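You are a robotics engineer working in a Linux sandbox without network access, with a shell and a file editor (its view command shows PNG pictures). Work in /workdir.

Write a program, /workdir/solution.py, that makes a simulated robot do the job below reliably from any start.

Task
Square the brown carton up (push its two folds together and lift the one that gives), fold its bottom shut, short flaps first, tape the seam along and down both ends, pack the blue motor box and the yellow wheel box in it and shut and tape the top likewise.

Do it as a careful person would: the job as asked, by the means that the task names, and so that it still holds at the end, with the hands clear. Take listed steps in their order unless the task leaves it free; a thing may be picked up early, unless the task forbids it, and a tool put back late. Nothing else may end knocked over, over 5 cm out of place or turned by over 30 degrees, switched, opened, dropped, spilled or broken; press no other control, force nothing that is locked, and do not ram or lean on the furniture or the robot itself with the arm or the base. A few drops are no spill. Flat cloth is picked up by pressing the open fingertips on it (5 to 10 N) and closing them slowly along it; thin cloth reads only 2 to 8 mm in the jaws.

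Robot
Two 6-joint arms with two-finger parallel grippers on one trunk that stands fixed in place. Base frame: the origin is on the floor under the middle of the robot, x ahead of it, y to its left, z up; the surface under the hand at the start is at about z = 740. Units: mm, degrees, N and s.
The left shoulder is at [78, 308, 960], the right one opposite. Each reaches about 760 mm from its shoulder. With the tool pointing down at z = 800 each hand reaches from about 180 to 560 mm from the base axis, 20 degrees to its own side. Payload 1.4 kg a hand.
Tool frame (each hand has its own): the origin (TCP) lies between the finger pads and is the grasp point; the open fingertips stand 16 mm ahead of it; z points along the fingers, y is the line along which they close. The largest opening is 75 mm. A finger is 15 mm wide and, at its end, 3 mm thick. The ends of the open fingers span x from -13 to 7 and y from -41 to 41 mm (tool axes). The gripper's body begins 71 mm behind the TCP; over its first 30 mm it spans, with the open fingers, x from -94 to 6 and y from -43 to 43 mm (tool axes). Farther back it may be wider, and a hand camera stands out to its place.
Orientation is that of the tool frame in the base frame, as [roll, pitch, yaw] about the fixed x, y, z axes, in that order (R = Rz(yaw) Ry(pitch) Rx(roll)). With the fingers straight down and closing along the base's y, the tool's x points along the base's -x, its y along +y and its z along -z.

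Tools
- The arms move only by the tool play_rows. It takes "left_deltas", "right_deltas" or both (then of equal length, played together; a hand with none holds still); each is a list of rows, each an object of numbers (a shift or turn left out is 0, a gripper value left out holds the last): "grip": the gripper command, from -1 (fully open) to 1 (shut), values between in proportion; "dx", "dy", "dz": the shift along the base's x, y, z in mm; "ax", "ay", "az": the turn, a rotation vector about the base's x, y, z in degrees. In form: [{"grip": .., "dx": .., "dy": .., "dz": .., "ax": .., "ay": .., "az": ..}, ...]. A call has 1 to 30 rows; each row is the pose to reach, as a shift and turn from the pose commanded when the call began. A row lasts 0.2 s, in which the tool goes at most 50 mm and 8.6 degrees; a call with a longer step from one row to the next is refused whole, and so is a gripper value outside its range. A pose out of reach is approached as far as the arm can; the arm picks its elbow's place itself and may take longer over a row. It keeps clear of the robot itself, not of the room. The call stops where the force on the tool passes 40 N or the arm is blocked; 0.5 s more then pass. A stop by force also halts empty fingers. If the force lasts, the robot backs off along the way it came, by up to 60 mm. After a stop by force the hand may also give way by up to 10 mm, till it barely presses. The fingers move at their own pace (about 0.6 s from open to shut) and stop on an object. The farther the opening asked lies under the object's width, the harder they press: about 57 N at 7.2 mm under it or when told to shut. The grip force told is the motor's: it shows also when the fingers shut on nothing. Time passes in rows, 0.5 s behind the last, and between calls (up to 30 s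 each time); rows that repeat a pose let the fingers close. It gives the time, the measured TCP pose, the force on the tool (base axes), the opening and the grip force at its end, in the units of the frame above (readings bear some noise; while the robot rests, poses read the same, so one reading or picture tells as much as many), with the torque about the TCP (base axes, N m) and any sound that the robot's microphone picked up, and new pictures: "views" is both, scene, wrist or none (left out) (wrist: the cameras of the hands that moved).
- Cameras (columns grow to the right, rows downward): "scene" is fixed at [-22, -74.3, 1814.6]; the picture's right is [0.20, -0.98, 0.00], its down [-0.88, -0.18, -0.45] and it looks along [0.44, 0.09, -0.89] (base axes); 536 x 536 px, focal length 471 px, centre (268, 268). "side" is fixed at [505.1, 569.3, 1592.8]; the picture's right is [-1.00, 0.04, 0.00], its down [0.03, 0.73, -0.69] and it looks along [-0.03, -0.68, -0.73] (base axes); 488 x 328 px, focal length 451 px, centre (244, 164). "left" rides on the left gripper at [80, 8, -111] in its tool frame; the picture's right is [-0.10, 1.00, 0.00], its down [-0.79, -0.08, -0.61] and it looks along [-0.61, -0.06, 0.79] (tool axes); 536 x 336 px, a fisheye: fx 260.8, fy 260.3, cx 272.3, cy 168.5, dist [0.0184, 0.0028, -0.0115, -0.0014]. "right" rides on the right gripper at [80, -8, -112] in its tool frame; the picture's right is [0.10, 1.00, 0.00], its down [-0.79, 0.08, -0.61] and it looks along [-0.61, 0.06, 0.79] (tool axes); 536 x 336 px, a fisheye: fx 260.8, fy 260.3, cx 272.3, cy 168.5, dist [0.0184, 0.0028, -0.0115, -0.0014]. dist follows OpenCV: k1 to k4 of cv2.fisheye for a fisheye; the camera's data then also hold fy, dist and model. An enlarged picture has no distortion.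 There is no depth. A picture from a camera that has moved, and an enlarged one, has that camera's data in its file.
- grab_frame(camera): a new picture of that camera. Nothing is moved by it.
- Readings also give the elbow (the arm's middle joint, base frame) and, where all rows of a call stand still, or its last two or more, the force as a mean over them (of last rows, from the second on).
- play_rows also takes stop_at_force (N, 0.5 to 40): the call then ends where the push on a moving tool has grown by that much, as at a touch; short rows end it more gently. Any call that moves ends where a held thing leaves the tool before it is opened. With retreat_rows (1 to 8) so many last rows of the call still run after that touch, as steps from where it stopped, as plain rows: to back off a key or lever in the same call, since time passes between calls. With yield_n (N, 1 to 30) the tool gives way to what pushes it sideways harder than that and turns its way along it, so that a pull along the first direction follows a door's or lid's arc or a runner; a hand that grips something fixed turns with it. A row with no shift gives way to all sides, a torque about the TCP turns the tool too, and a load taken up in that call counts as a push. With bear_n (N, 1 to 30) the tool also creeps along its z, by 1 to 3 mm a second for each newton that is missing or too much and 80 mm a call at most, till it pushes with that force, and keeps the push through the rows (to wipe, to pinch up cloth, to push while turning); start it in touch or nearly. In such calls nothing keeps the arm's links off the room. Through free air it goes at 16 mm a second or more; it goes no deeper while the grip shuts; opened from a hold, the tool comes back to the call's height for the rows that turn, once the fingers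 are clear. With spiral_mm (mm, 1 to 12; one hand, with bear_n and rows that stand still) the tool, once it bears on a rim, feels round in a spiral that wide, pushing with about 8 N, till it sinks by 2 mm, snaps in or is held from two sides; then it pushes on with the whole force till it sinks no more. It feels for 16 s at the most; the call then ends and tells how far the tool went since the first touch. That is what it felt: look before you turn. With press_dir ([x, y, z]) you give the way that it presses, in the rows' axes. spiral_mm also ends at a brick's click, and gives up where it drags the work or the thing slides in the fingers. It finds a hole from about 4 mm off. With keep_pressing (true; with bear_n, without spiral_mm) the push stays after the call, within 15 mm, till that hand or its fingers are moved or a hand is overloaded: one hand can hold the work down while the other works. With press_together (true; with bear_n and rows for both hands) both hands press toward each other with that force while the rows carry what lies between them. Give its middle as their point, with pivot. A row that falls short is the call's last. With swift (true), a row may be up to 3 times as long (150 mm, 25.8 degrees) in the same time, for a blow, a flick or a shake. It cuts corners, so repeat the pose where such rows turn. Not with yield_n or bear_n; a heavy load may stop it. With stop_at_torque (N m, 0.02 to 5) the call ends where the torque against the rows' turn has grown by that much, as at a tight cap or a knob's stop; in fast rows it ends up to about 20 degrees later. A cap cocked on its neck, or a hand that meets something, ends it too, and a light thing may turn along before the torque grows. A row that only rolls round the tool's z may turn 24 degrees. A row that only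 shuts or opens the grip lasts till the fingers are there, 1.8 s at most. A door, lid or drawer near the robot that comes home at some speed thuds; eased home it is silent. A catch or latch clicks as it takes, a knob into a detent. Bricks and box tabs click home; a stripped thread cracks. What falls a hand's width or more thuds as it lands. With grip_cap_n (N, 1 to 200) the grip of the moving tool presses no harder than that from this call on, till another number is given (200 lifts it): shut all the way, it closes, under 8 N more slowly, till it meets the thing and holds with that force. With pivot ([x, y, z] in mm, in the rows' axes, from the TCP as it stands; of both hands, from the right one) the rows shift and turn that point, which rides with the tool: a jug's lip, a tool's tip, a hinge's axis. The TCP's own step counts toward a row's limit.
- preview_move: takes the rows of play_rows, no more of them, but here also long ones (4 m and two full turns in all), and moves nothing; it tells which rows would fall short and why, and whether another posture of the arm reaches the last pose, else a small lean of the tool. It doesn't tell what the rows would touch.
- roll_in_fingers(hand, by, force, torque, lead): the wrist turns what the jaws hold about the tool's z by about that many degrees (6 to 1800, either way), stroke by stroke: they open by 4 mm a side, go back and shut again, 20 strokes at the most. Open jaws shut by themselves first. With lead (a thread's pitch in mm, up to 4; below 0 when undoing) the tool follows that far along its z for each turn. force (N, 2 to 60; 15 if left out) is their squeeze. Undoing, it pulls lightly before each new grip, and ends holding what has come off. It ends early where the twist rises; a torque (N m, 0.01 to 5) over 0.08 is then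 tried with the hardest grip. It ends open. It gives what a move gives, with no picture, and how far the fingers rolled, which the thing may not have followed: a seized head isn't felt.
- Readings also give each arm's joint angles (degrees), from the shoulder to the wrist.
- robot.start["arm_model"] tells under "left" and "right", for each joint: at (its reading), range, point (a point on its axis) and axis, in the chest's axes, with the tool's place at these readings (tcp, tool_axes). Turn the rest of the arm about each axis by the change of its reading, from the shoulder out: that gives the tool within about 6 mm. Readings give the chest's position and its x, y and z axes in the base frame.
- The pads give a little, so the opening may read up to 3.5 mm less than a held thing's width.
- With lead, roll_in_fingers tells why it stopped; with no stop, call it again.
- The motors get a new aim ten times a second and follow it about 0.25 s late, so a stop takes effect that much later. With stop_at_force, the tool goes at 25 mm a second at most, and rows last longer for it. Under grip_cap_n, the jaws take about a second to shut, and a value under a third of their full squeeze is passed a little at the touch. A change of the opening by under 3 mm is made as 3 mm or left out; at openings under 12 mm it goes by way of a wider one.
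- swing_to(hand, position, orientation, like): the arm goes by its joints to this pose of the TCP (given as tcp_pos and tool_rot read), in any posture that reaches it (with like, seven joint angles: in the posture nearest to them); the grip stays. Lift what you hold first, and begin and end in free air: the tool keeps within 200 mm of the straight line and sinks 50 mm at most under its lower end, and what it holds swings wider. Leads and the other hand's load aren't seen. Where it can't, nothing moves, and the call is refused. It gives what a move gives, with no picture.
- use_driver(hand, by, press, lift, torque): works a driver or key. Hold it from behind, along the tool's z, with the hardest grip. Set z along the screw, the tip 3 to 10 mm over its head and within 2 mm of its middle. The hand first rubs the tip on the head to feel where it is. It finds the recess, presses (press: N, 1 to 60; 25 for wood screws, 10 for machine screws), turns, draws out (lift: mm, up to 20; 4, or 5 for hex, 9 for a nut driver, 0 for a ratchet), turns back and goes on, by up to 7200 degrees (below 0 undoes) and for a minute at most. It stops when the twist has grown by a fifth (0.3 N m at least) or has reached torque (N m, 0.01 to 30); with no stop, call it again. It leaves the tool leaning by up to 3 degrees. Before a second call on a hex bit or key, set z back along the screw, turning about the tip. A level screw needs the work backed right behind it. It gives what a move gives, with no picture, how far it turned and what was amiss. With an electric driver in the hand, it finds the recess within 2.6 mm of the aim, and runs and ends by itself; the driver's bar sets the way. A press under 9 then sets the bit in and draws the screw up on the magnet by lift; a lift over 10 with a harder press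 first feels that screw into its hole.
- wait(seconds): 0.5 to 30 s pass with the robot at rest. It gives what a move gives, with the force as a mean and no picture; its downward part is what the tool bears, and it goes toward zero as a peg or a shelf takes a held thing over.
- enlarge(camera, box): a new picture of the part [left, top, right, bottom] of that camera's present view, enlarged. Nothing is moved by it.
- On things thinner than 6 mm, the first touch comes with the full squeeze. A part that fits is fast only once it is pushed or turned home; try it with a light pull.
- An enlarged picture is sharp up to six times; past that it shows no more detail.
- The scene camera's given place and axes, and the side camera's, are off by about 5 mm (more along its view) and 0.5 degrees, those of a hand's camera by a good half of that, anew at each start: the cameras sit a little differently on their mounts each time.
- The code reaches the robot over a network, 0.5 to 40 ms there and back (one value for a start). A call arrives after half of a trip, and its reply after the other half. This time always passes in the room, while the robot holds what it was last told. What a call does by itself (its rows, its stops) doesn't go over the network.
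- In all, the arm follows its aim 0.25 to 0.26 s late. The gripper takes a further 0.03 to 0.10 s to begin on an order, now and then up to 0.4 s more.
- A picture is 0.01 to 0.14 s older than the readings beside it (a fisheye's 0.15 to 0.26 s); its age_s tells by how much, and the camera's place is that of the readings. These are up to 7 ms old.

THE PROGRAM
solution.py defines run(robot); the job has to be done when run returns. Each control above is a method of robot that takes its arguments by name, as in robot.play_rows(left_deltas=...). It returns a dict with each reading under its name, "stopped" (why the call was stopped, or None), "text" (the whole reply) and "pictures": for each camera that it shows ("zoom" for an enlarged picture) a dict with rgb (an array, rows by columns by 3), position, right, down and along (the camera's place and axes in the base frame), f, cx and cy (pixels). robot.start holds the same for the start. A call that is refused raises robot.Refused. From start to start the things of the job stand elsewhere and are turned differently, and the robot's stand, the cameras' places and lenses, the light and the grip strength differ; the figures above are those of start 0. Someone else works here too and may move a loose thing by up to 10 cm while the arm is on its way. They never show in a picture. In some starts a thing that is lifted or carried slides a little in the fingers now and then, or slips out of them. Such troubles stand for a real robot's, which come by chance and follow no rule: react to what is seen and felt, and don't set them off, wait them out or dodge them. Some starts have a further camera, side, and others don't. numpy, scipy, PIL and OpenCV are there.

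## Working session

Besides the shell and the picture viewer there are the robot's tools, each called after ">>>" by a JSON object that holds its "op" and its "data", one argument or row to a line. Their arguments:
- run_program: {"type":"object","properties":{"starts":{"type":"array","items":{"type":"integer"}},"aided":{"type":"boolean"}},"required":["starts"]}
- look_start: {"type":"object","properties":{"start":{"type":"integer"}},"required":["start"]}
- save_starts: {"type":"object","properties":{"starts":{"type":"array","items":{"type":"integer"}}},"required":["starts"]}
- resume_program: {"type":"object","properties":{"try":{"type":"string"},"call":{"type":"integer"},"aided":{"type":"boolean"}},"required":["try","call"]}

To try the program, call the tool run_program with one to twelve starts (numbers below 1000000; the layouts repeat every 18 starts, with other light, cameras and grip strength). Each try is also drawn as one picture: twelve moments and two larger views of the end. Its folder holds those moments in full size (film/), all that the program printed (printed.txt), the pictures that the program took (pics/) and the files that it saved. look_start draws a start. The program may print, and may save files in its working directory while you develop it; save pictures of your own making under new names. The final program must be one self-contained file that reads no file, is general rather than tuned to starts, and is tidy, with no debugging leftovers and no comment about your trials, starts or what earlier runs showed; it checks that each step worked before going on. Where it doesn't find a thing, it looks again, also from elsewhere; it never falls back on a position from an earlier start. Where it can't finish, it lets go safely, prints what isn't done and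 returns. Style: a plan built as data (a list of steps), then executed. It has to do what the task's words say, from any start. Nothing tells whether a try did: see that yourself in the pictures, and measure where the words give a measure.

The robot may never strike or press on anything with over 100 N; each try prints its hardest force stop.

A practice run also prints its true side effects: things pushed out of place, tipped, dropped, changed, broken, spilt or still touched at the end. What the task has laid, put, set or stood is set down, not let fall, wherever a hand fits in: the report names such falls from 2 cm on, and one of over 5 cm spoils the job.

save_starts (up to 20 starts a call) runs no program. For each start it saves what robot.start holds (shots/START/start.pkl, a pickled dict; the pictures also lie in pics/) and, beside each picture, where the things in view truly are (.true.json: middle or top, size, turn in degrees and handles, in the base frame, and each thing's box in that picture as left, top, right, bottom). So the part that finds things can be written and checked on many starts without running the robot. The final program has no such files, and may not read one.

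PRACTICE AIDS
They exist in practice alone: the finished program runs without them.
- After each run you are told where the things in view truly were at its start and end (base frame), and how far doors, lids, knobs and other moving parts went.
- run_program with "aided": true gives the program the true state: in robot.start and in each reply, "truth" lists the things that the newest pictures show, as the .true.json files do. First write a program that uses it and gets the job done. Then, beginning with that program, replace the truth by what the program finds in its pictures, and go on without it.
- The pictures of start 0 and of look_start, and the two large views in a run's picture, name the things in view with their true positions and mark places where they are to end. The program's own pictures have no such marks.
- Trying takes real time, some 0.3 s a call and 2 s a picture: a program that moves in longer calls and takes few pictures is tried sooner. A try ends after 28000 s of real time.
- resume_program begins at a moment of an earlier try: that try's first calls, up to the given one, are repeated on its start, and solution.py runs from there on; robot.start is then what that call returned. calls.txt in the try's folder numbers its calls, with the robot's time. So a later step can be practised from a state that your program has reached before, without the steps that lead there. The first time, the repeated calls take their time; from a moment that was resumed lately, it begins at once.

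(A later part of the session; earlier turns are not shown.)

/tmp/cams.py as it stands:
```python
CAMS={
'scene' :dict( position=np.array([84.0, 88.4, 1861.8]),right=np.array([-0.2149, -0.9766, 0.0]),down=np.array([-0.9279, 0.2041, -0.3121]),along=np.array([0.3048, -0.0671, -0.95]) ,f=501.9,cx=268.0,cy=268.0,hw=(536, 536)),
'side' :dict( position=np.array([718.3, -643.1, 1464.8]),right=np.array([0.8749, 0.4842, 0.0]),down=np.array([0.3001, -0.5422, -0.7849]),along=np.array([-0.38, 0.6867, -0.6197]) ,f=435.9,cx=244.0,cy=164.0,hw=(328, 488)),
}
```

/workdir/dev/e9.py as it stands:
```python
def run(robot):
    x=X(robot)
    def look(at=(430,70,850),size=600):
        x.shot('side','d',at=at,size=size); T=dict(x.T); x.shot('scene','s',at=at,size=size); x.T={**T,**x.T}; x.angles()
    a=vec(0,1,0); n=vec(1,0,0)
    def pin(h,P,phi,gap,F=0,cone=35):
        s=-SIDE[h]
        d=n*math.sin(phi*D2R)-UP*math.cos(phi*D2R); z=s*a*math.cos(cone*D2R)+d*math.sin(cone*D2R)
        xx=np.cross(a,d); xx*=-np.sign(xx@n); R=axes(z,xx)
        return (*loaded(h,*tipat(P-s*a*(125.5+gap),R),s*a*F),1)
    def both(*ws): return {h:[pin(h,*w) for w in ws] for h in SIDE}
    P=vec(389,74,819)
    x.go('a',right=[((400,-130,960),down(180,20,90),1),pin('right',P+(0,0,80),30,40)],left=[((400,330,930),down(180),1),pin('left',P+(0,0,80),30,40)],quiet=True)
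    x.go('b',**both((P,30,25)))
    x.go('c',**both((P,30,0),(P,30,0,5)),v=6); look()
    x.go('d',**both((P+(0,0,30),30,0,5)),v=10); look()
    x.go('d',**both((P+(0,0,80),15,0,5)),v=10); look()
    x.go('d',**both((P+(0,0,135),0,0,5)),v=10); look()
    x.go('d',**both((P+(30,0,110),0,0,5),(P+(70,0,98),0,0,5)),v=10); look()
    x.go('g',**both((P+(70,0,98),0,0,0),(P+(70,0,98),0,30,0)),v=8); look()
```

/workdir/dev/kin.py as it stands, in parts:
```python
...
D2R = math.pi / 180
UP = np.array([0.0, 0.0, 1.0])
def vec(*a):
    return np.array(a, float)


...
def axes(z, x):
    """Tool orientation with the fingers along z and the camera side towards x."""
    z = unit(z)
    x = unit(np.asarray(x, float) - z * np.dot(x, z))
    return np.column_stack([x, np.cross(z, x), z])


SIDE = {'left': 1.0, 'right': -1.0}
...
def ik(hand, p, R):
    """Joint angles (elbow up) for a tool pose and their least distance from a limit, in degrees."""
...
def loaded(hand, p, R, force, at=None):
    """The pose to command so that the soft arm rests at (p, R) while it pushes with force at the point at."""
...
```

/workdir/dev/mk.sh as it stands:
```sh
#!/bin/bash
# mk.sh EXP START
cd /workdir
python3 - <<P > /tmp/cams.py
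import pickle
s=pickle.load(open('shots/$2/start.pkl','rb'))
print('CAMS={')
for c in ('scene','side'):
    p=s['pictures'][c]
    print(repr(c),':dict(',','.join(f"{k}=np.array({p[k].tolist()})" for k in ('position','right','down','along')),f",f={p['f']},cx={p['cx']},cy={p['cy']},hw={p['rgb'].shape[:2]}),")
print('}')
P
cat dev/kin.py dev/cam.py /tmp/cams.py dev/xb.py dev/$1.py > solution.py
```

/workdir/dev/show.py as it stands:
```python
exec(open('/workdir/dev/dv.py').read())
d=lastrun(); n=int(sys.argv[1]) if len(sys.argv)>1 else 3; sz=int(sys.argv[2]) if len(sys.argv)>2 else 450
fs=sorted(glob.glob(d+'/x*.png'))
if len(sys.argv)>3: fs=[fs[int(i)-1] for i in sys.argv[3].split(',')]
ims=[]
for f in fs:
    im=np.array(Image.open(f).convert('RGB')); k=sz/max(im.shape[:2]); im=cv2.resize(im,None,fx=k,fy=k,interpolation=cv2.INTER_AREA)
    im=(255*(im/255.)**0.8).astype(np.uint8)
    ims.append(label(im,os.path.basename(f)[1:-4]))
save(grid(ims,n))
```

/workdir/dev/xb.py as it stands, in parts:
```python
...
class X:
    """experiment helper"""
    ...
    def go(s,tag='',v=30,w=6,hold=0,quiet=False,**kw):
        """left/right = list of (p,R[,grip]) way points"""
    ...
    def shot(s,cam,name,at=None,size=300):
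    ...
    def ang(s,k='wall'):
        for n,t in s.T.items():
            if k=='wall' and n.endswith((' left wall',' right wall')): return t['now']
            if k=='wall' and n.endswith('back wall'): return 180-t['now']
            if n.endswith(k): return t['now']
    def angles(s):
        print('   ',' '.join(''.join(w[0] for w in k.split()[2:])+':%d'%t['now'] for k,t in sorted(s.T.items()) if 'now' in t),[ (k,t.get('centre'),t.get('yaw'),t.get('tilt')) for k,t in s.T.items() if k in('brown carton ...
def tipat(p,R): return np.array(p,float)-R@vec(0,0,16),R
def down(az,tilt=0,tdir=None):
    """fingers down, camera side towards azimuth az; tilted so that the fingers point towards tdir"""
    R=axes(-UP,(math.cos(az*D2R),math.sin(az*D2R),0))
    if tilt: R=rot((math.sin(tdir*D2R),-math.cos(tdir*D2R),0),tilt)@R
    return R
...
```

>>> {"op": "run_program", "data": {
  "starts": [9],
  "aided": true
}}

```text
start 9: the program ran to its end; ended at 131 s after 93 calls; force stops 0; side effects: carton left is still touched; picture: runs/021_start9/film.png
truly, at the start (base frame, mm): blue motor box middle [545.0, 365.0, 764.0], turned -132.0 degrees; brown carton inside top [385.0, 85.0, 828.0], turned -90.0 degrees; yellow wheel box middle [311.0, 380.0, 760.0], turned 75.0 degrees; red tape gun middle [454.0, -346.0, 769.0], turned 10.0 degrees; brown carton right bottom flap middle [340.0, -120.0, 745.0], turned to -0.0 degrees (shut 90.0, open 0.0); brown carton right wall middle [430.0, -120.0, 745.0], turned to 2.0 degrees (shut 90.0, open 0.0); brown carton back bottom flap middle [336.0, -85.0, 752.0], turned to 0.0 degrees (shut 90.0, open 0.0); brown carton back wall middle [430.0, -85.0, 752.0], turned to 178.0 degrees (shut 90.0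, open 0.0); brown carton right top flap middle [520.0, -120.0, 745.0], turned to -0.0 degrees (shut 90.0, open 0.0); brown carton back top flap middle [524.0, -85.0, 752.0], turned to 0.0 degrees (shut 90.0, open 0.0)
truly, at the end (base frame, mm): blue motor box middle [545.0, 365.0, 764.0], turned -132.0 degrees; brown carton inside top [380.0, 86.0, 828.0], turned -92.0 degrees; yellow wheel box middle [311.0, 380.0, 760.0], turned 75.0 degrees; brown carton left wall middle [425.0, 120.0, 748.0], turned to 2.0 degrees (shut 90.0, open 0.0); brown carton back wall middle [418.0, -85.0, 752.0], turned to 178.0 degrees (shut 90.0, open 0.0); brown carton right wall middle [417.0, -120.0, 745.0], turned to 2.0 degrees (shut 90.0, open 0.0); brown carton back bottom flap middle [324.0, -82.0, 752.0], turned to 0.0 degrees (shut 90.0, open 0.0); brown carton right bottom flap middle [327.0, -117.0, 745.0], turned to 0.0 degrees (shut 90.0, open 0.0); brown carton left top flap middle [515.0, 117.0, 748.0], turned to 0.0 degrees (shut 90.0, open 0.0); brown carton left bottom flap middle [336.0, 123.0, 748.0], turned to 0.0 degrees (shut 90.0, open 0.0); brown carton front top flap middle [518.0, 81.0, 742.0], turned to 0.0 degrees (shut 90.0, open 0.0); brown carton front bottom flap middle [330.0, 88.0, 742.0], turned to 0.1 degrees (shut 90.0, open 0.0); brown carton back top flap middle [512.0, -88.0, 752.0], turned to 0.0 degrees (shut 90.0, open 0.0); brown carton right top flap middle [507.0, -123.0, 745.0], turned to -0.0 degrees (shut 90.0, open 0.0); red tape gun middle [454.0, -346.0, 769.0], turned 10.0 degrees; leaflet middle [729.0, 0.0, 873.0], turned -90.0 degrees
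truly, parts that move: brown carton right bottom flap turns from 90 (shut) to 0 (open) degrees: -0 at the start, -0 to -0 on the way, 0 at the end; brown carton right wall turns from 90 (shut) to 0 (open) degrees: 2 at the start, 2 to 2 on the way, 2 at the end; brown carton back bottom flap turns from 90 (shut) to 0 (open) degrees: 0 at the start, 0 to 0 on the way, 0 at the end; brown carton back wall turns from 90 (shut) to 0 (open) degrees: 178 at the start, 178 to 178 on the way, 178 at the end; brown carton right top flap turns from 90 (shut) to 0 (open) degrees: -0 at the start, -0 to -0 on the way, -0 at the end; brown carton back top flap turns from 90 (shut) to 0 (open) degrees: 0 at the start, 0 to 0 on the way, 0 at the end; brown carton left bottom flap turns from 90 (shut) to 0 (open) degrees: 0 at the start, 0 to 0 on the way, 0 at the end; brown carton front bottom flap turns from 90 (shut) to 0 (open) degrees: 0 at the start, 0 to 0.1 on the way, 0.1 at the end
a |l p[428.7 149.3 763.2] e[-1.3 -0.7 11.2] r[-0.2  0.2 -0.1] F[-0.8  2.  19. ] w0.0
x 0  | lag 21.2 Ft 6.5 Fn 8.4 | lag 27.1 Ft 8.8 Fn 15.2
x 15  | lag 24.4 Ft 5.8 Fn 9.0 | lag 26.8 Ft 8.1 Fn 16.6
x 25  | lag 26.3 Ft 7.4 Fn 12.6 | lag 27.9 Ft 7.2 Fn 19.9
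x 35  | lag 25.5 Ft 7.0 Fn 15.4 | lag 28.3 Ft 7.9 Fn 20.2
x 45  | lag -0.7 Ft 2.5 Fn 5.8 | lag -2.0 Ft 1.2 Fn 10.9
y 15  | lag 23.9 Ft 7.4 Fn 8.3 | lag 28.2 Ft 8.2 Fn 12.8
y 25  | lag 20.5 Ft 6.4 Fn 6.6 | lag 28.4 Ft 8.9 Fn 12.6
y 35  | lag 15.9 Ft 6.8 Fn 5.7 | lag 27.0 Ft 8.3 Fn 11.4
y 45  | lag 4.6 Ft 3.1 Fn 3.4 | lag 7.2 Ft 4.3 Fn 10.1
```

```bash
cd /workdir; sed -i 's/cone=35/cone=22/; s/125.5+gap/122+gap/' dev/e9.py; dev/mk.sh e9 9; python3 - <<'E'
exec(open('/workdir/dev/dv.py').read())
a=vec(0,1,0); n=vec(1,0,0)
def pin(h,P,phi,cone=22):
    s=-SIDE[h]
    d=n*math.sin(phi*D2R)-UP*math.cos(phi*D2R); z=s*a*math.cos(cone*D2R)+d*math.sin(cone*D2R)
    xx=np.cross(a,d); xx*=-np.sign(xx@n); R=axes(z,xx)
    return P-s*a*124-R@vec(0,0,16),R
for h in SIDE:
  for P in (vec(389,74,819),vec(389,74,954)):
    print(h,P,[int(ik(h,*pin(h,P,p))[1]) for p in range(-80,81,20)])
E
```

```text
left [389.  74. 819.] [-33, -19, -4, 12, 22, 18, 14, 10, 6]
left [389.  74. 954.] [-40, -32, -20, -7, 8, 18, 14, 10, 6]
right [389.  74. 819.] [-19, 11, 14, 18, 23, 27, 30, 12, -12]
right [389.  74. 954.] [-29, 0, 14, 18, 23, 27, 30, 34, 25]
```

>>> {"op": "resume_program", "data": {
  "try": "012_start9",
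  "call": 25,
  "aided": true
}}

```text
start 9: the program ran to its end; ended at 53 s after 20 calls; force stops 0; side effects: none; picture: runs/022_start9/film.png
truly, at the start (base frame, mm): blue motor box middle [545.0, 365.0, 764.0], turned -132.0 degrees; brown carton inside top [385.0, 85.0, 828.0], turned -90.0 degrees; yellow wheel box middle [311.0, 380.0, 760.0], turned 75.0 degrees; red tape gun middle [454.0, -346.0, 769.0], turned 10.0 degrees; brown carton right bottom flap middle [340.0, -120.0, 745.0], turned to -0.0 degrees (shut 90.0, open 0.0); brown carton right wall middle [430.0, -120.0, 745.0], turned to 2.0 degrees (shut 90.0, open 0.0); brown carton back bottom flap middle [336.0, -85.0, 752.0], turned to 0.0 degrees (shut 90.0, open 0.0); brown carton back wall middle [430.0, -85.0, 752.0], turned to 178.0 degrees (shut 90.0, open 0.0); brown carton right top flap middle [520.0, -120.0, 745.0], turned to -0.0 degrees (shut 90.0, open 0.0); brown carton back top flap middle [524.0, -85.0, 752.0], turned to 0.0 degrees (shut 90.0, open 0.0)
truly, at the end (base frame, mm): brown carton middle [428.0, 69.0, 742.0], turned -91.0 degrees; blue motor box middle [545.0, 365.0, 764.0], turned -132.0 degrees; brown carton inside top [384.0, 70.0, 828.0], turned -91.0 degrees; yellow wheel box middle [311.0, 380.0, 760.0], turned 75.0 degrees; brown carton left wall middle [430.0, 192.0, 829.0], turned to 90.6 degrees (shut 90.0, open 0.0); brown carton right wall middle [427.0, -52.0, 829.0], turned to 90.6 degrees (shut 90.0, open 0.0); brown carton left top flap middle [520.0, 190.0, 829.0], turned to 1.1 degrees (shut 90.0, open 0.0); brown carton right top flap middle [517.0, -53.0, 829.0], turned to -0.0 degrees (shut 90.0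, open 0.0); brown carton left bottom flap middle [340.0, 193.0, 829.0], turned to 0.0 degrees (shut 90.0, open 0.0); brown carton right bottom flap middle [337.0, -50.0, 829.0], turned to -0.0 degrees (shut 90.0, open 0.0); brown carton back wall middle [428.0, 71.0, 915.0], turned to 89.4 degrees (shut 90.0, open 0.0); brown carton back top flap middle [522.0, 70.0, 915.0], turned to 0.0 degrees (shut 90.0, open 0.0); brown carton back bottom flap middle [335.0, 73.0, 915.0], turned to 0.0 degrees (shut 90.0, open 0.0); brown carton front top flap middle [522.0, 68.0, 742.0], turned to 0.1 degrees (shut 90.0, open 0.0); brown carton front bottom flap middle [334.0, 70.0, 742.0], turned to 0.1 degrees (shut 90.0, open 0.0); red tape gun middle [454.0, -346.0, 769.0], turned 10.0 degrees
truly, parts that move: brown carton right bottom flap turns from 90 (shut) to 0 (open) degrees: -0 at the start, -0 to -0 on the way, -0 at the end; brown carton right wall turns from 90 (shut) to 0 (open) degrees: 2 at the start, 2 to 93.2 on the way, 90.6 at the end; brown carton back bottom flap turns from 90 (shut) to 0 (open) degrees: 0 at the start, 0 to 0 on the way, 0 at the end; brown carton back wall turns from 90 (shut) to 0 (open) degrees: 178 at the start, 86.8 to 178 on the way, 89.4 at the end; brown carton right top flap turns from 90 (shut) to 0 (open) degrees: -0 at the start, -0 to -0 on the way, -0 at the end; brown carton back top flap turns from 90 (shut) to 0 (open) degrees: 0 at the start, 0 to 0 on the way, 0 at the end; brown carton left wall turns from 90 (shut) to 0 (open) degrees: 93.2 at the start, 90.2 to 93.2 on the way, 90.6 at the end; brown carton left bottom flap turns from 90 (shut) to 0 (open) degrees: -0 at the start, -0 to -0 on the way, 0 at the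 end
b |l p[388.1 236.2 823.9] e[ 2.1  0.4 -0.3] r[ 0.4 -0.1 -0.1] F[-1.3 -0.3  2.1] w0.0 |r p[385.  -86.2 825.6] e[-1.   1.6  1.4] r[0.2 0.1 0.3] F[-2.8 -0.7  2.6] w0.0 stops so far: 2, the hardest at 47 N
c |l p[385.3 210.6 822.1] e[ 2.   4.4 -6.3] r[ 2.  -0.9  0.3] F[ 0.4  4.1 -3.1] w0.0 |r p[384.  -61.9 824.1] e[-0.4 -2.5 -3.5] r[-0.6  0.1 -0.7] F[-2.2 -6.6  0.3] w0.0 stops so far: 2, the hardest at 47 N
    bbf:0 btf:0 bw:88 fbf:0 ftf:0 lbf:0 ltf:1 lw:91 rbf:0 rtf:0 rw:91 [('brown carton', [429.0, 69.0, 742.0], -91.0, 0)]
d |l p[385.9 211.1 852.8] e[ 2.4  4.9 -5.6] r[ 2.  -1.   0.3] F[-0.2  3.4 -1.1] w0.0 |r p[385.1 -62.1 854.6] e[ 0.8 -2.7 -3. ] r[-0.4  0.  -0.5] F[-4.5 -3.6  1.3] w0.0 stops so far: 2, the hardest at 47 N
    bbf:0 btf:0 bw:88 fbf:0 ftf:0 lbf:0 ltf:1 lw:91 rbf:0 rtf:0 rw:91 [('brown carton', [429.0, 69.0, 742.0], -91.0, 0)]
d |l p[388.3 210.  901.9] e[ 2.1  3.7 -7.3] r[ 2.1 -1.1 -0.1] F[-0.5  4.9 -2. ] w0.0 |r p[387.1 -63.  903.8] e[ 1.  -3.4 -4.2] r[-0.7 -0.1 -0.7] F[-4.3 -4.2 -1. ] w0.0 stops so far: 2, the hardest at 47 N
    bbf:0 btf:0 bw:89 fbf:0 ftf:0 lbf:0 ltf:1 lw:90 rbf:0 rtf:0 rw:90 [('brown carton', [428.0, 69.0, 742.0], -91.0, 0)]
d |l p[389.2 204.4 964.3] e[ 0.1 -2.  -0. ] r[-0.1  0.1  0. ] F[-5.3 -2.8 -0.4] w0.0 |r p[385.7 -59.4 960.4] e[-2.1  0.4 -2.4] r[ 0.3 -0.3 -0.2] F[-0.4  0.3 -1.5] w0.0 stops so far: 2, the hardest at 47 N
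    bbf:0 btf:0 bw:89 fbf:0 ftf:0 lbf:0 ltf:1 lw:90 rbf:0 rtf:0 rw:90 [('brown carton', [428.0, 69.0, 742.0], -91.0, 0)]
d |l p[457.8 205.9 927.4] e[-1.1  0.4  0.1] r[0.3 0.  0.1] F[-7.5 -3.3  1.1] w0.0 |r p[455.4 -58.2 925.9] e[-1.9  0.5 -0.1] r[0.1 0.1 0.1] F[-6.1  0.4  0.5] w0.0 stops so far: 2, the hardest at 47 N
    bbf:0 btf:0 bw:89 fbf:0 ftf:0 lbf:0 ltf:1 lw:90 rbf:0 rtf:0 rw:90 [('brown carton', [428.0, 69.0, 742.0], -91.0, 0)]
  IK! g left (np.float64(-3.3836928446574746), 4) [-12.1  56.9  59.1  91.4  24.9 -29.7]
g |l p[460.  232.8 922.7] e[ 1.  -8.  -0.3] r[-0.1 -0.   0.1] F[-8.  -4.8 -0.1] w0.0 |r p[457.5 -91.8 923.4] e[-1.5  1.   0.4] r[ 0.1 -0.3  0.1] F[-0.7  1.4  0.2] w0.0 left hand out of reach, approached as far as the arm can: row 5 (row 5: joint 4 at its end (1 is at the shoulder); short by 7.0 mm and 0.0 degrees) stops so far: 2, the hardest at 47 N
    bbf:0 btf:0 bw:89 fbf:0 ftf:0 lbf:0 ltf:1 lw:90 rbf:0 rtf:0 rw:90 [('brown carton', [428.0, 69.0, 742.0], -91.0, 0)]
```

```bash
cd /workdir; python3 dev/show.py 4 330 3,5,7,11,4,6,8,12
```

```text
(no output)
```

View /workdir/v/a.png

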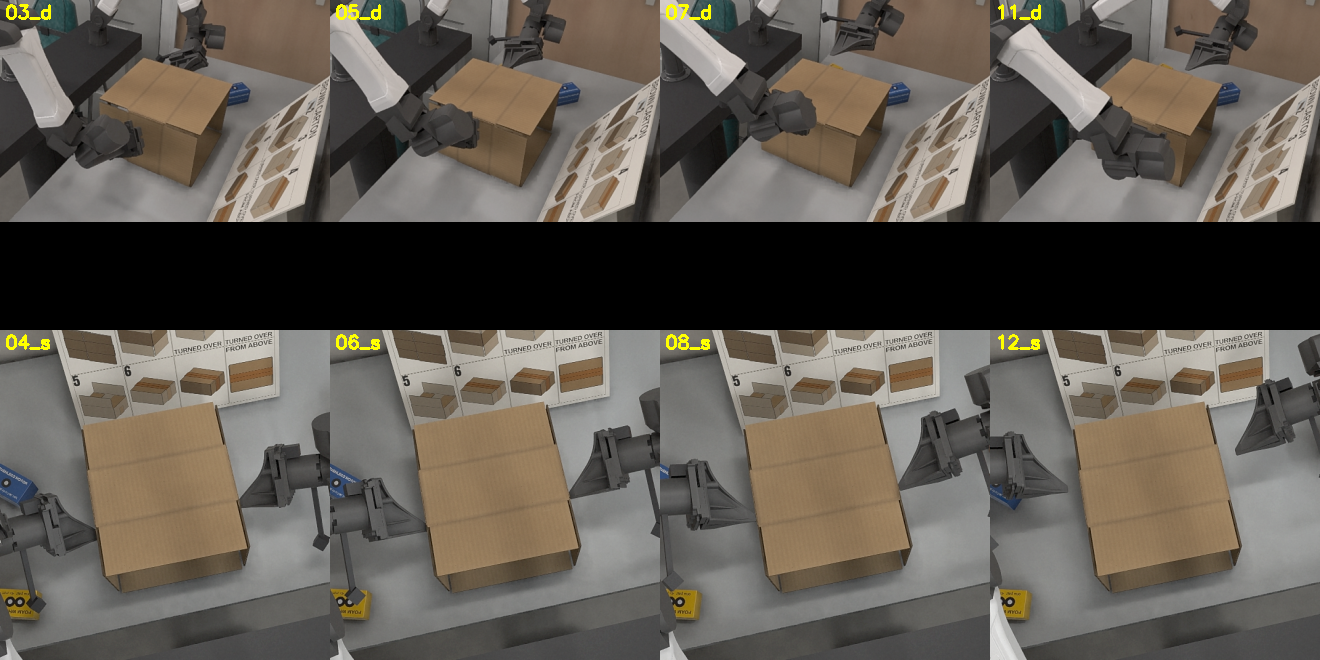

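```bash
cd /workdir; sed -i 's/,0,5)/,0,14)/g; s/cone=22/cone=18/' dev/e9.py; dev/mk.sh e9 9
```

```text
(no output)
```

>>> {"op": "resume_program", "data": {
  "try": "012_start9",
  "call": 25,
  "aided": true
}}

```text
start 9: the program ran to its end; ended at 53 s after 20 calls; force stops 0; side effects: none; picture: runs/023_start9/film.png
truly, at the start (base frame, mm): blue motor box middle [545.0, 365.0, 764.0], turned -132.0 degrees; brown carton inside top [385.0, 85.0, 828.0], turned -90.0 degrees; yellow wheel box middle [311.0, 380.0, 760.0], turned 75.0 degrees; red tape gun middle [454.0, -346.0, 769.0], turned 10.0 degrees; brown carton right bottom flap middle [340.0, -120.0, 745.0], turned to -0.0 degrees (shut 90.0, open 0.0); brown carton right wall middle [430.0, -120.0, 745.0], turned to 2.0 degrees (shut 90.0, open 0.0); brown carton back bottom flap middle [336.0, -85.0, 752.0], turned to 0.0 degrees (shut 90.0, open 0.0); brown carton back wall middle [430.0, -85.0, 752.0], turned to 178.0 degrees (shut 90.0, open 0.0); brown carton right top flap middle [520.0, -120.0, 745.0], turned to -0.0 degrees (shut 90.0, open 0.0); brown carton back top flap middle [524.0, -85.0, 752.0], turned to 0.0 degrees (shut 90.0, open 0.0)
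truly, at the end (base frame, mm): brown carton middle [389.0, 73.0, 876.0], turned -101.0 degrees; blue motor box middle [545.0, 365.0, 764.0], turned -132.0 degrees; brown carton inside top [474.0, 57.0, 921.0], turned -101.0 degrees; yellow wheel box middle [311.0, 380.0, 760.0], turned 75.0 degrees; brown carton right bottom flap middle [453.0, -46.0, 966.0], turned to 0.2 degrees (shut 90.0, open 0.0); brown carton right wall middle [453.0, -46.0, 876.0], turned to 101.0 degrees (shut 90.0, open 0.0); brown carton left wall middle [498.0, 193.0, 876.0], turned to 101.0 degrees (shut 90.0, open 0.0); brown carton left bottom flap middle [498.0, 193.0, 966.0], turned to 0.0 degrees (shut 90.0, open 0.0); brown carton left top flap middle [498.0, 192.0, 787.0], turned to 0.9 degrees (shut 90.0, open 0.0); brown carton right top flap middle [453.0, -46.0, 787.0], turned to -0.0 degrees (shut 90.0, open 0.0); brown carton front bottom flap middle [389.0, 73.0, 970.0], turned to 0.1 degrees (shut 90.0, open 0.0); brown carton back wall middle [562.0, 74.0, 876.0], turned to 79.0 degrees (shut 90.0, open 0.0); brown carton back bottom flap middle [562.0, 74.0, 970.0], turned to 0.0 degrees (shut 90.0, open 0.0); brown carton front top flap middle [389.0, 73.0, 783.0], turned to 0.0 degrees (shut 90.0, open 0.0); brown carton back top flap middle [561.0, 74.0, 783.0], turned to 1.5 degrees (shut 90.0, open 0.0); leaflet middle [729.0, 0.0, 873.0], turned -90.0 degrees
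truly, parts that move: brown carton right bottom flap turns from 90 (shut) to 0 (open) degrees: -0 at the start, -0 to 0.2 on the way, 0.2 at the end; brown carton right wall turns from 90 (shut) to 0 (open) degrees: 2 at the start, 2 to 122.2 on the way, 101 at the end; brown carton back bottom flap turns from 90 (shut) to 0 (open) degrees: 0 at the start, 0 to 0 on the way, 0 at the end; brown carton back wall turns from 90 (shut) to 0 (open) degrees: 178 at the start, 57.8 to 178 on the way, 79 at the end; brown carton right top flap turns from 90 (shut) to 0 (open) degrees: -0 at the start, -0 to -0 on the way, -0 at the end; brown carton back top flap turns from 90 (shut) to 0 (open) degrees: 0 at the start, -0.7 to 1.6 on the way, 1.5 at the end; brown carton left wall turns from 90 (shut) to 0 (open) degrees: 93.2 at the start, 91.8 to 122.2 on the way, 101 at the end; brown carton left bottom flap turns from 90 (shut) to 0 (open) degrees: -0 at the start, -0 to -0 on the way, 0 at the end
b |l p[387.9 236.4 822.9] e[ 1.4  0.2 -0.4] r[ 0.3 -0.   0.2] F[-0.1  0.5  1.5] w0.0 |r p[385.8 -87.3 824.8] e[-0.7  0.9  1.5] r[ 0.2 -0.1  0.5] F[-3.3 -0.4  2.8] w0.0 stops so far: 2, the hardest at 47 N
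c |l p[384.2 207.1 823. ] e[  3.    7.3 -11.2] r[ 3.6 -1.8 -0.3] F[ 0.5  6.7 -1. ] w0.0 |r p[383.2 -58.9 825.3] e[ 0.7 -4.  -5.4] r[-0.9  0.4 -1.1] F[-1.1 -7.8  0.1] w0.0 stops so far: 2, the hardest at 47 N
    bbf:0 btf:0 bw:65 fbf:0 ftf:0 lbf:0 ltf:1 lw:114 rbf:0 rtf:0 rw:114 [('brown carton', [428.0, 46.0, 752.0], -92.0, 4)]
d |l p[381.2 203.7 857.1] e[-0.3  3.8 -7.1] r[ 2.  -0.3 -0.3] F[ 0.   2.  -2.1] w0.0 |r p[383.4 -56.9 859. ] e[ 1.2 -1.9 -1.7] r[-0.2 -0.5 -0.6] F[ 1.7 -1.7 -2.4] w0.0 stops so far: 2, the hardest at 47 N
    bbf:0 btf:0 bw:61 fbf:0 ftf:0 lbf:0 ltf:1 lw:118 rbf:0 rtf:0 rw:118 [('brown carton', [414.0, 48.0, 785.0], -93.0, 14)]
d |l p[387.3 201.4 910.9] e[ 1.4  1.3 -4. ] r[ 0.9 -0.9 -0.4] F[-3.5 -1.3  0.3] w0.0 |r p[385.  -57.  908.1] e[ 0.8 -1.6 -2.4] r[-0.1 -0.4 -0.2] F[-2.1 -0.9 -0.7] w0.0 stops so far: 2, the hardest at 47 N
    bbf:0 btf:0 bw:59 fbf:0 ftf:0 lbf:0 ltf:1 lw:120 rbf:0 rtf:0 rw:120 [('brown carton', [391.0, 48.0, 830.0], -97.0, 34)]
d |l p[389.9 200.3 966.6] e[-0.2 -0.  -3.1] r[ 0.8 -1.  -0.5] F[-3.1  1.3  0.3] w0.0 |r p[384.5 -56.4 961.6] e[-1.4 -0.7 -3. ] r[-0.3 -0.1 -0.3] F[-5.9 -0.7 -0.3] w0.0 stops so far: 2, the hardest at 47 N
    bbf:0 btf:0 bw:62 fbf:0 ftf:0 lbf:0 ltf:1 lw:117 rbf:0 rtf:0 rw:117 [('brown carton', [312.0, 59.0, 926.0], -104.0, 107)]
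d |l p[458.9 199.2 933. ] e[-0.5  1.6  0.4] r[ 0.2  0.2 -0.1] F[-7.2 -1.6 -0.1] w0.0 |r p[450.7 -52.8 929.8] e[-3.6  0.   1.8] r[0.6 0.3 0.2] F[-4.8 -1.4  1.4] w0.0 stops so far: 2, the hardest at 47 N
    bbf:0 btf:1 bw:57 fbf:0 ftf:0 lbf:0 ltf:0 lw:122 rbf:0 rtf:0 rw:122 [('brown carton', [393.0, 55.0, 876.0], -106.0, 90)]
  IK! g left (np.float64(-9.42925400931449), 6) [-12.6  60.5  56.   97.4  21.9 -35.9]
g |l p[459.8 219.1 922.2] e[  0.8 -22.1   0.3] r[ 0.1 -0.1  0.3] F[-2.1 -1.6  0.1] w0.0 |r p[457.1 -77.4 922.5] e[-1.9 15.8  0.6] r[ 0.3 -0.  -0.1] F[-2.2  1.5 -0.2] w0.0 left hand out of reach, approached as far as the arm can: row 5 (row 5: joint 4 at its end (1 is at the shoulder); short by 7.0 mm and 0.0 degrees) stops so far: 2, the hardest at 47 N
    bbf:0 btf:1 bw:79 fbf:0 ftf:0 lbf:0 ltf:0 lw:101 rbf:0 rtf:0 rw:101 [('brown carton', [389.0, 73.0, 876.0], -101.0, 90)]
```

```bash
cd /workdir; python3 dev/show.py 4 330 3,5,7,11,4,6,8,12
```

```text
(no output)
```

View /workdir/v/a.png

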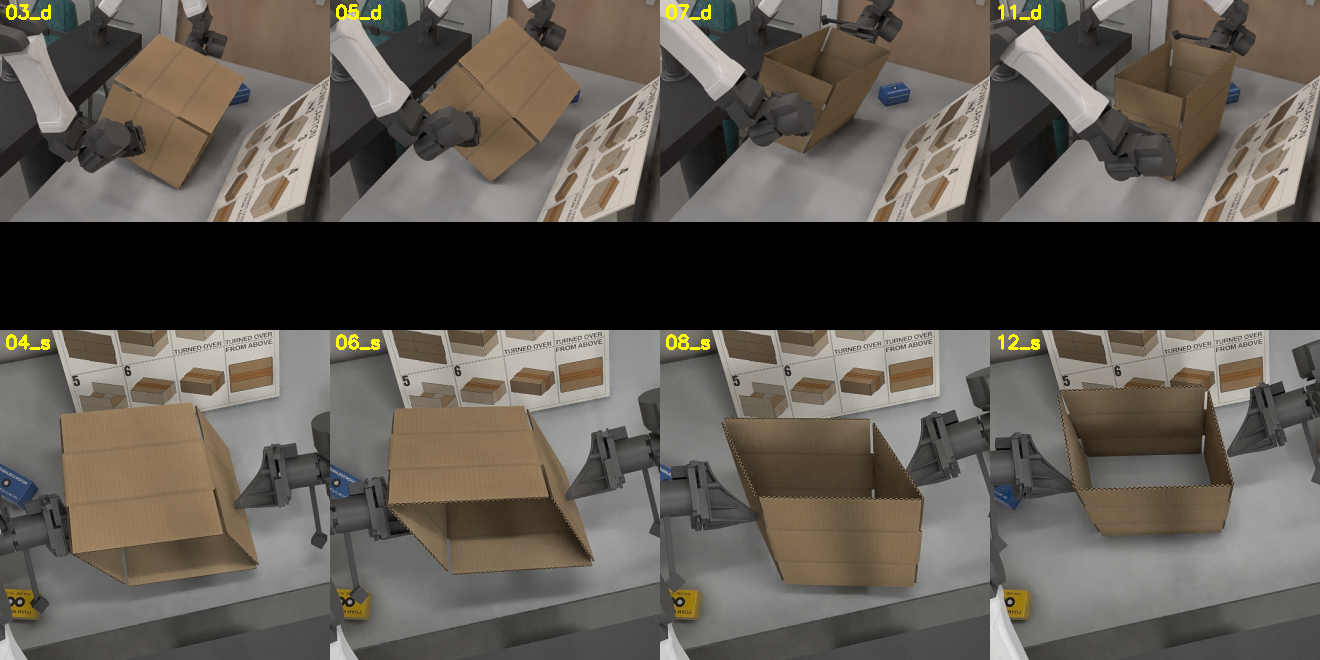

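```bash
cd /workdir
cat > dev/e9.py <<'E'
def run(robot):
    x=X(robot)
    a=vec(0,1,0); n=vec(1,0,0)
    def look():
        x.shot('side','d',at=(430,70,850),size=600); T=dict(x.T); x.shot('scene','s',at=(430,70,850),size=600); x.T={**T,**x.T}
        return [x.T['brown carton %s wall'%h]['centre'] for h in SIDE],x.ang()
    def pin(h,P,phi,cone,gap,F=0):
        s=-SIDE[h]
        d=n*math.sin(phi*D2R)-UP*math.cos(phi*D2R); z=s*a*math.cos(cone*D2R)+d*math.sin(cone*D2R)
        R=axes(z,-n)
        return (*loaded(h,*tipat(P-s*a*(121+gap),R),s*a*F),1)
    def both(*ws): return {h:[pin(h,*w) for w in ws] for h in SIDE}
    P=vec(400,70,829)
    x.go('a',right=[((400,-130,960),down(180,20,90),1),pin('right',P+(0,0,80),0,20,40)],left=[((400,330,930),down(180),1),pin('left',P+(0,0,80),0,20,30)],quiet=True)
    for phi,cone,F in ((40,6,3),(40,12,3),(90,12,3),(90,20,3),(0,15,3),(40,18,3),(40,12,6),(90,20,6),(0,20,6),(90,28,6)):
        x.go('b',**both((P,phi,cone,18)),quiet=True)
        x.go('c',**both((P,phi,cone,0),(P,phi,cone,0,F)),v=6,quiet=True); c0=look(); f=(x.last['right_contact_force'][1]-x.last['left_contact_force'][1])/2
        x.go('d',**both((P+(0,0,25),phi,cone,0,F)),v=8,quiet=True); c1=look()
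        print(phi,cone,F,'f%.1f'%f,'ang',c0[1],c1[1],'rise',[b[2]-a_[2] for a_,b in zip(c0[0],c1[0])])
        x.go('d',**both((P,phi,cone,0,F),(P,phi,cone,18)),v=8,quiet=True)
        c=look()[0]; P=(vec(*c[0])+c[1])/2+(-29,0,0); P[2]=829
E
dev/mk.sh e9 9
```

```text
(no output)
```

>>> {"op": "resume_program", "data": {
  "try": "012_start9",
  "call": 25,
  "aided": true
}}

```text
start 9: the program ran to its end; ended at 96 s after 101 calls; force stops 0; side effects: none; picture: runs/024_start9/film.png
truly, at the start (base frame, mm): blue motor box middle [545.0, 365.0, 764.0], turned -132.0 degrees; brown carton inside top [385.0, 85.0, 828.0], turned -90.0 degrees; yellow wheel box middle [311.0, 380.0, 760.0], turned 75.0 degrees; red tape gun middle [454.0, -346.0, 769.0], turned 10.0 degrees; brown carton right bottom flap middle [340.0, -120.0, 745.0], turned to -0.0 degrees (shut 90.0, open 0.0); brown carton right wall middle [430.0, -120.0, 745.0], turned to 2.0 degrees (shut 90.0, open 0.0); brown carton back bottom flap middle [336.0, -85.0, 752.0], turned to 0.0 degrees (shut 90.0, open 0.0); brown carton back wall middle [430.0, -85.0, 752.0], turned to 178.0 degrees (shut 90.0, open 0.0); brown carton right top flap middle [520.0, -120.0, 745.0], turned to -0.0 degrees (shut 90.0, open 0.0); brown carton back top flap middle [524.0, -85.0, 752.0], turned to 0.0 degrees (shut 90.0, open 0.0)
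truly, at the end (base frame, mm): brown carton middle [431.0, 29.0, 742.0], turned -90.0 degrees; blue motor box middle [545.0, 365.0, 764.0], turned -132.0 degrees; yellow wheel box middle [311.0, 380.0, 760.0], turned 75.0 degrees; brown carton right wall middle [430.0, -91.0, 829.0], turned to 90.9 degrees (shut 90.0, open 0.0); brown carton left wall middle [432.0, 153.0, 829.0], turned to 90.9 degrees (shut 90.0, open 0.0); brown carton left bottom flap middle [342.0, 153.0, 829.0], turned to -0.0 degrees (shut 90.0, open 0.0); brown carton right bottom flap middle [340.0, -90.0, 829.0], turned to -0.0 degrees (shut 90.0, open 0.0); brown carton right top flap middle [520.0, -92.0, 829.0], turned to -0.0 degrees (shut 90.0, open 0.0); brown carton left top flap middle [522.0, 151.0, 829.0], turned to 1.1 degrees (shut 90.0, open 0.0); brown carton back wall middle [431.0, 32.0, 915.0], turned to 89.1 degrees (shut 90.0, open 0.0); brown carton back bottom flap middle [337.0, 33.0, 915.0], turned to 0.0 degrees (shut 90.0, open 0.0); brown carton front bottom flap middle [337.0, 30.0, 742.0], turned to 0.1 degrees (shut 90.0, open 0.0); brown carton back top flap middle [525.0, 31.0, 915.0], turned to 0.0 degrees (shut 90.0, open 0.0); brown carton front top flap middle [524.0, 29.0, 743.0], turned to 1.1 degrees (shut 90.0, open 0.0); red tape gun middle [454.0, -346.0, 769.0], turned 10.0 degrees; leaflet middle [729.0, 0.0, 873.0], turned -90.0 degrees
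truly, parts that move: brown carton right bottom flap turns from 90 (shut) to 0 (open) degrees: -0 at the start, -0 to -0 on the way, -0 at the end; brown carton right wall turns from 90 (shut) to 0 (open) degrees: 2 at the start, 2 to 99.4 on the way, 90.9 at the end; brown carton back bottom flap turns from 90 (shut) to 0 (open) degrees: 0 at the start, 0 to 0 on the way, 0 at the end; brown carton back wall turns from 90 (shut) to 0 (open) degrees: 178 at the start, 80.6 to 178 on the way, 89.1 at the end; brown carton right top flap turns from 90 (shut) to 0 (open) degrees: -0 at the start, -0 to -0 on the way, -0 at the end; brown carton back top flap turns from 90 (shut) to 0 (open) degrees: 0 at the start, 0 to 0 on the way, 0 at the end; brown carton left wall turns from 90 (shut) to 0 (open) degrees: 93.2 at the start, 87.9 to 99.4 on the way, 90.9 at the end; brown carton left bottom flap turns from 90 (shut) to 0 (open) degrees: -0 at the start, -0 to -0 on the way, -0 at the end
p.float64(-22.389998523145806), 5) [  -9.9   63.1  137.3 -110.4   18.1   90. ]
  IK! b right (np.float64(-23.44135506199757), 5) [   2.    63.2  138.2 -111.4   30.    90. ]
b |l p[395.9 185.7 830.8] e[1.4 1.6 1.8] r[ 4.1 -0.2 -4.6] F[ 1.1  0.6 -1.4] w0.0 |r p[ 397.3 -121.   833. ] e[2.8 1.1 4. ] r[-4.9  1.3  6.9] F[ 0.7 -0.9  2.8] w0.0 right hand out of reach, approached as far as the arm can: row 5 (row 5: joint 4 at its end (1 is at the shoulder); short by 2.0 mm and 3.0 degrees) stops so far: 2, the hardest at 47 N
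  IK! c left (np.float64(-23.01666694256747), 3) [  -6.5   63.2  137.9 -111.    21.5   90. ]
  IK! c right (np.float64(-23.153355203248864), 4) [   5.9   63.2  137.9 -111.2   32.4   90. ]
c |l p[395.7 185.7 830.7] e[ 5.8 23.1  1.9] r[ 4.  -0.2 -3.1] F[ 0.9 -0.5  0.6] w0.0 |r p[ 397.9 -121.3  833.3] e[  7.9 -20.7   4.1] r[-5.   1.2  5. ] F[0.4 0.3 1.2] w0.0 left hand out of reach, approached as far as the arm can: row 1 (row 1: joint 4 at its end (1 is at the shoulder); short by 6.0 mm and 3.0 degrees) right hand out of reach, approached as far as the arm can: row 1 (row 1: joint 4 at its end (1 is at the shoulder); short by 3.0 mm and 2.0 degrees) stops so far: 2, the hardest at 47 N
  IK! d left (np.float64(-19.503781798643757), 4) [  -6.    56.5  141.1 -107.5   20.4   90. ]
  IK! d right (np.float64(-19.636696543540808), 4) [   5.9   56.5  141.1 -107.6   32.4   90. ]
d |l p[394.1 182.4 836.4] e[  4.2  19.8 -17.4] r[ 3.9  0.1 -3.1] F[0.6 1.8 1.4] w0.0 |r p[ 397.4 -119.4  834.3] e[  7.4 -18.8 -19.9] r[-4.9  1.7  4.7] F[ 0.5 -0.2 -1.8] w0.0 right hand out of reach, approached as far as the arm can: row 1 (row 1: joint 4 at its end (1 is at the shoulder); short by 3.0 mm and 1.0 degrees) stops so far: 2, the hardest at 47 N
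90 28 6 f0.4 ang 90.9 90.9 rise [0.0, 0.0]
  IK! d left (np.float64(-23.016647109985996), 2) [  -6.    63.2  137.9 -111.    20.4   90. ]
  IK! d right (np.float64(-23.441355062155395), 5) [   2.    63.2  138.2 -111.4   30.    90. ]
d |l p[394.1 182.3 836.7] e[-0.4 -1.8  7.7] r[ 3.7  0.6 -4.7] F[ 0.5  2.1 -0.4] w0.0 |r p[ 397.7 -118.3  834.9] e[3.2 3.8 5.9] r[-4.8  1.7  6.2] F[-0.1 -1.  -1.5] w0.0 left hand out of reach, approached as far as the arm can: row 1 (row 1: joint 4 at its end (1 is at the shoulder); short by 9.0 mm and 2.0 degrees) right hand out of reach, approached as far as the arm can: row 1 (row 1: joint 4 at its end (1 is at the shoulder); short by 6.0 mm and 2.0 degrees) stops so far: 2, the hardest at 47 N
```

```bash
cd /workdir; grep -E 'rise|IK! d' runs/024_start9/printed.txt | cut -c1-100
```

```text
  IK! d left (np.float64(-4.50527865250848), 3) [-11.2  63.6  82.6  92.5   8.4 -59.1]
40 6 3 f-4.2 ang 87.9 88.8 rise [14.0, 18.0]
  IK! d left (np.float64(-10.092649394239373), 6) [-14.   70.4  77.1  98.1  11.2 -66.3]
40 12 3 f-5.4 ang 88.8 96.7 rise [15.0, 17.0]
  IK! d left (np.float64(-7.4308709119634955), 3) [-10.3  57.1 128.4 -95.4   1.5  90. ]
  IK! d right (np.float64(-7.9927385046376), 3) [  8.1  57.  129.  -96.   19.9  90. ]
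90 12 3 f-1.8 ang 91.8 91.8 rise [0.0, 0.0]
  IK! d left (np.float64(-26.096974280939705), 5) [-13.4  75.   80.9 114.1   1.4 -90. ]
  IK! d right (np.float64(-11.542840100638443), 5) [  4.9  62.8 126.7 -99.5  16.9  90. ]
  IK! d left (np.float64(-13.024417370214934), 3) [ -10.8   56.5  134.6 -101.     8.7   90. ]
  IK! d right (np.float64(-13.573869393065266), 3) [   8.7   56.4  135.1 -101.6   28.2   90. ]
90 20 3 f-0.4 ang 91.8 91.8 rise [0.0, 0.0]
  IK! d left (np.float64(-16.326131402302025), 2) [ -10.8   62.7  131.7 -104.3    8.7   90. ]
  IK! d right (np.float64(-17.39173719363974), 5) [   5.3   62.7  132.7 -105.4   25.3   90. ]
0 15 3 f-4.2 ang 91.0 91.0 rise [17.0, 17.0]
40 18 3 f-8.2 ang 90.2 92.0 rise [15.0, 17.0]
40 12 6 f-5.8 ang 97.8 99.4 rise [16.0, 19.0]
  IK! d left (np.float64(-13.598930614853202), 3) [  -7.2   56.4  135.3 -101.6   11.8   90. ]
  IK! d right (np.float64(-13.96286424720715), 3) [   5.6   56.4  135.5 -102.    24.6   90. ]
90 20 6 f-0.7 ang 91.8 91.2 rise [0.0, 0.0]
  IK! d left (np.float64(-16.921105996159397), 2) [  -7.2   62.7  132.3 -104.9   11.8   90. ]
  IK! d right (np.float64(-17.55203266666615), 5) [   1.9   62.7  132.9 -105.6   21.9   90. ]
0 20 6 f-7.6 ang 90.3 90.6 rise [0.0, 0.0]
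  IK! d left (np.float64(-19.503781798643757), 4) [  -6.    56.5  141.1 -107.5   20.4   90. ]
  IK! d right (np.float64(-19.636696543540808), 4) [   5.9   56.5  141.1 -107.6   32.4   90. ]
90 28 6 f0.4 ang 90.9 90.9 rise [0.0, 0.0]
  IK! d left (np.float64(-23.016647109985996), 2) [  -6.    63.2  137.9 -111.    20.4   90. ]
  IK! d right (np.float64(-23.441355062155395), 5) [   2.    63.2  138.2 -111.4   30.    90. ]
```

```bash
cd /workdir
cat > dev/e9.py <<'E'
def run(robot):
    x=X(robot)
    def look(at=(430,40,850),size=600):
        x.shot('side','d',at=at,size=size); T=dict(x.T); x.shot('scene','s',at=at,size=size); x.T={**T,**x.T}; x.angles()
    a=vec(0,1,0); n=vec(1,0,0)
    def pin(h,P,phi,gap,F=0,cone=14):
        s=-SIDE[h]
        if h=='left': phi+=20
        d=n*math.sin(phi*D2R)-UP*math.cos(phi*D2R); z=s*a*math.cos(cone*D2R)+d*math.sin(cone*D2R)
        return (*loaded(h,*tipat(P-s*a*(121+gap),axes(z,-n)),s*a*F),1)
    def both(*ws): return {h:[pin(h,*w) for w in ws] for h in SIDE}
    P=vec(394,72,829)
    x.go('a',right=[((400,-130,960),down(180,20,90),1),pin('right',P+(0,0,80),30,40)],left=[((400,330,930),down(180),1),pin('left',P+(0,0,80),30,25)],quiet=True)
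    x.go('b',**both((P,30,18)))
    x.go('c',**both((P,30,0),(P,30,0,3)),v=6); look()
    x.go('d',**both((P+(0,-10,40),30,0,3),(P+(10,-50,125),30,0,3)),v=10); look()
    x.go('d',**both((P+(40,-60,105),30,0,3),(P+(50,-60,82),30,0,3)),v=10); look()
    x.go('g',**both((P+(50,-60,82),30,0,0),(P+(50,-60,82),30,30,0)),v=8)
    x.go('a',right=((330,-260,1000),down(180,20,0)),left=((330,300,1000),down(180,20,0))); look()
E
dev/mk.sh e9 9
```

```text
(no output)
```

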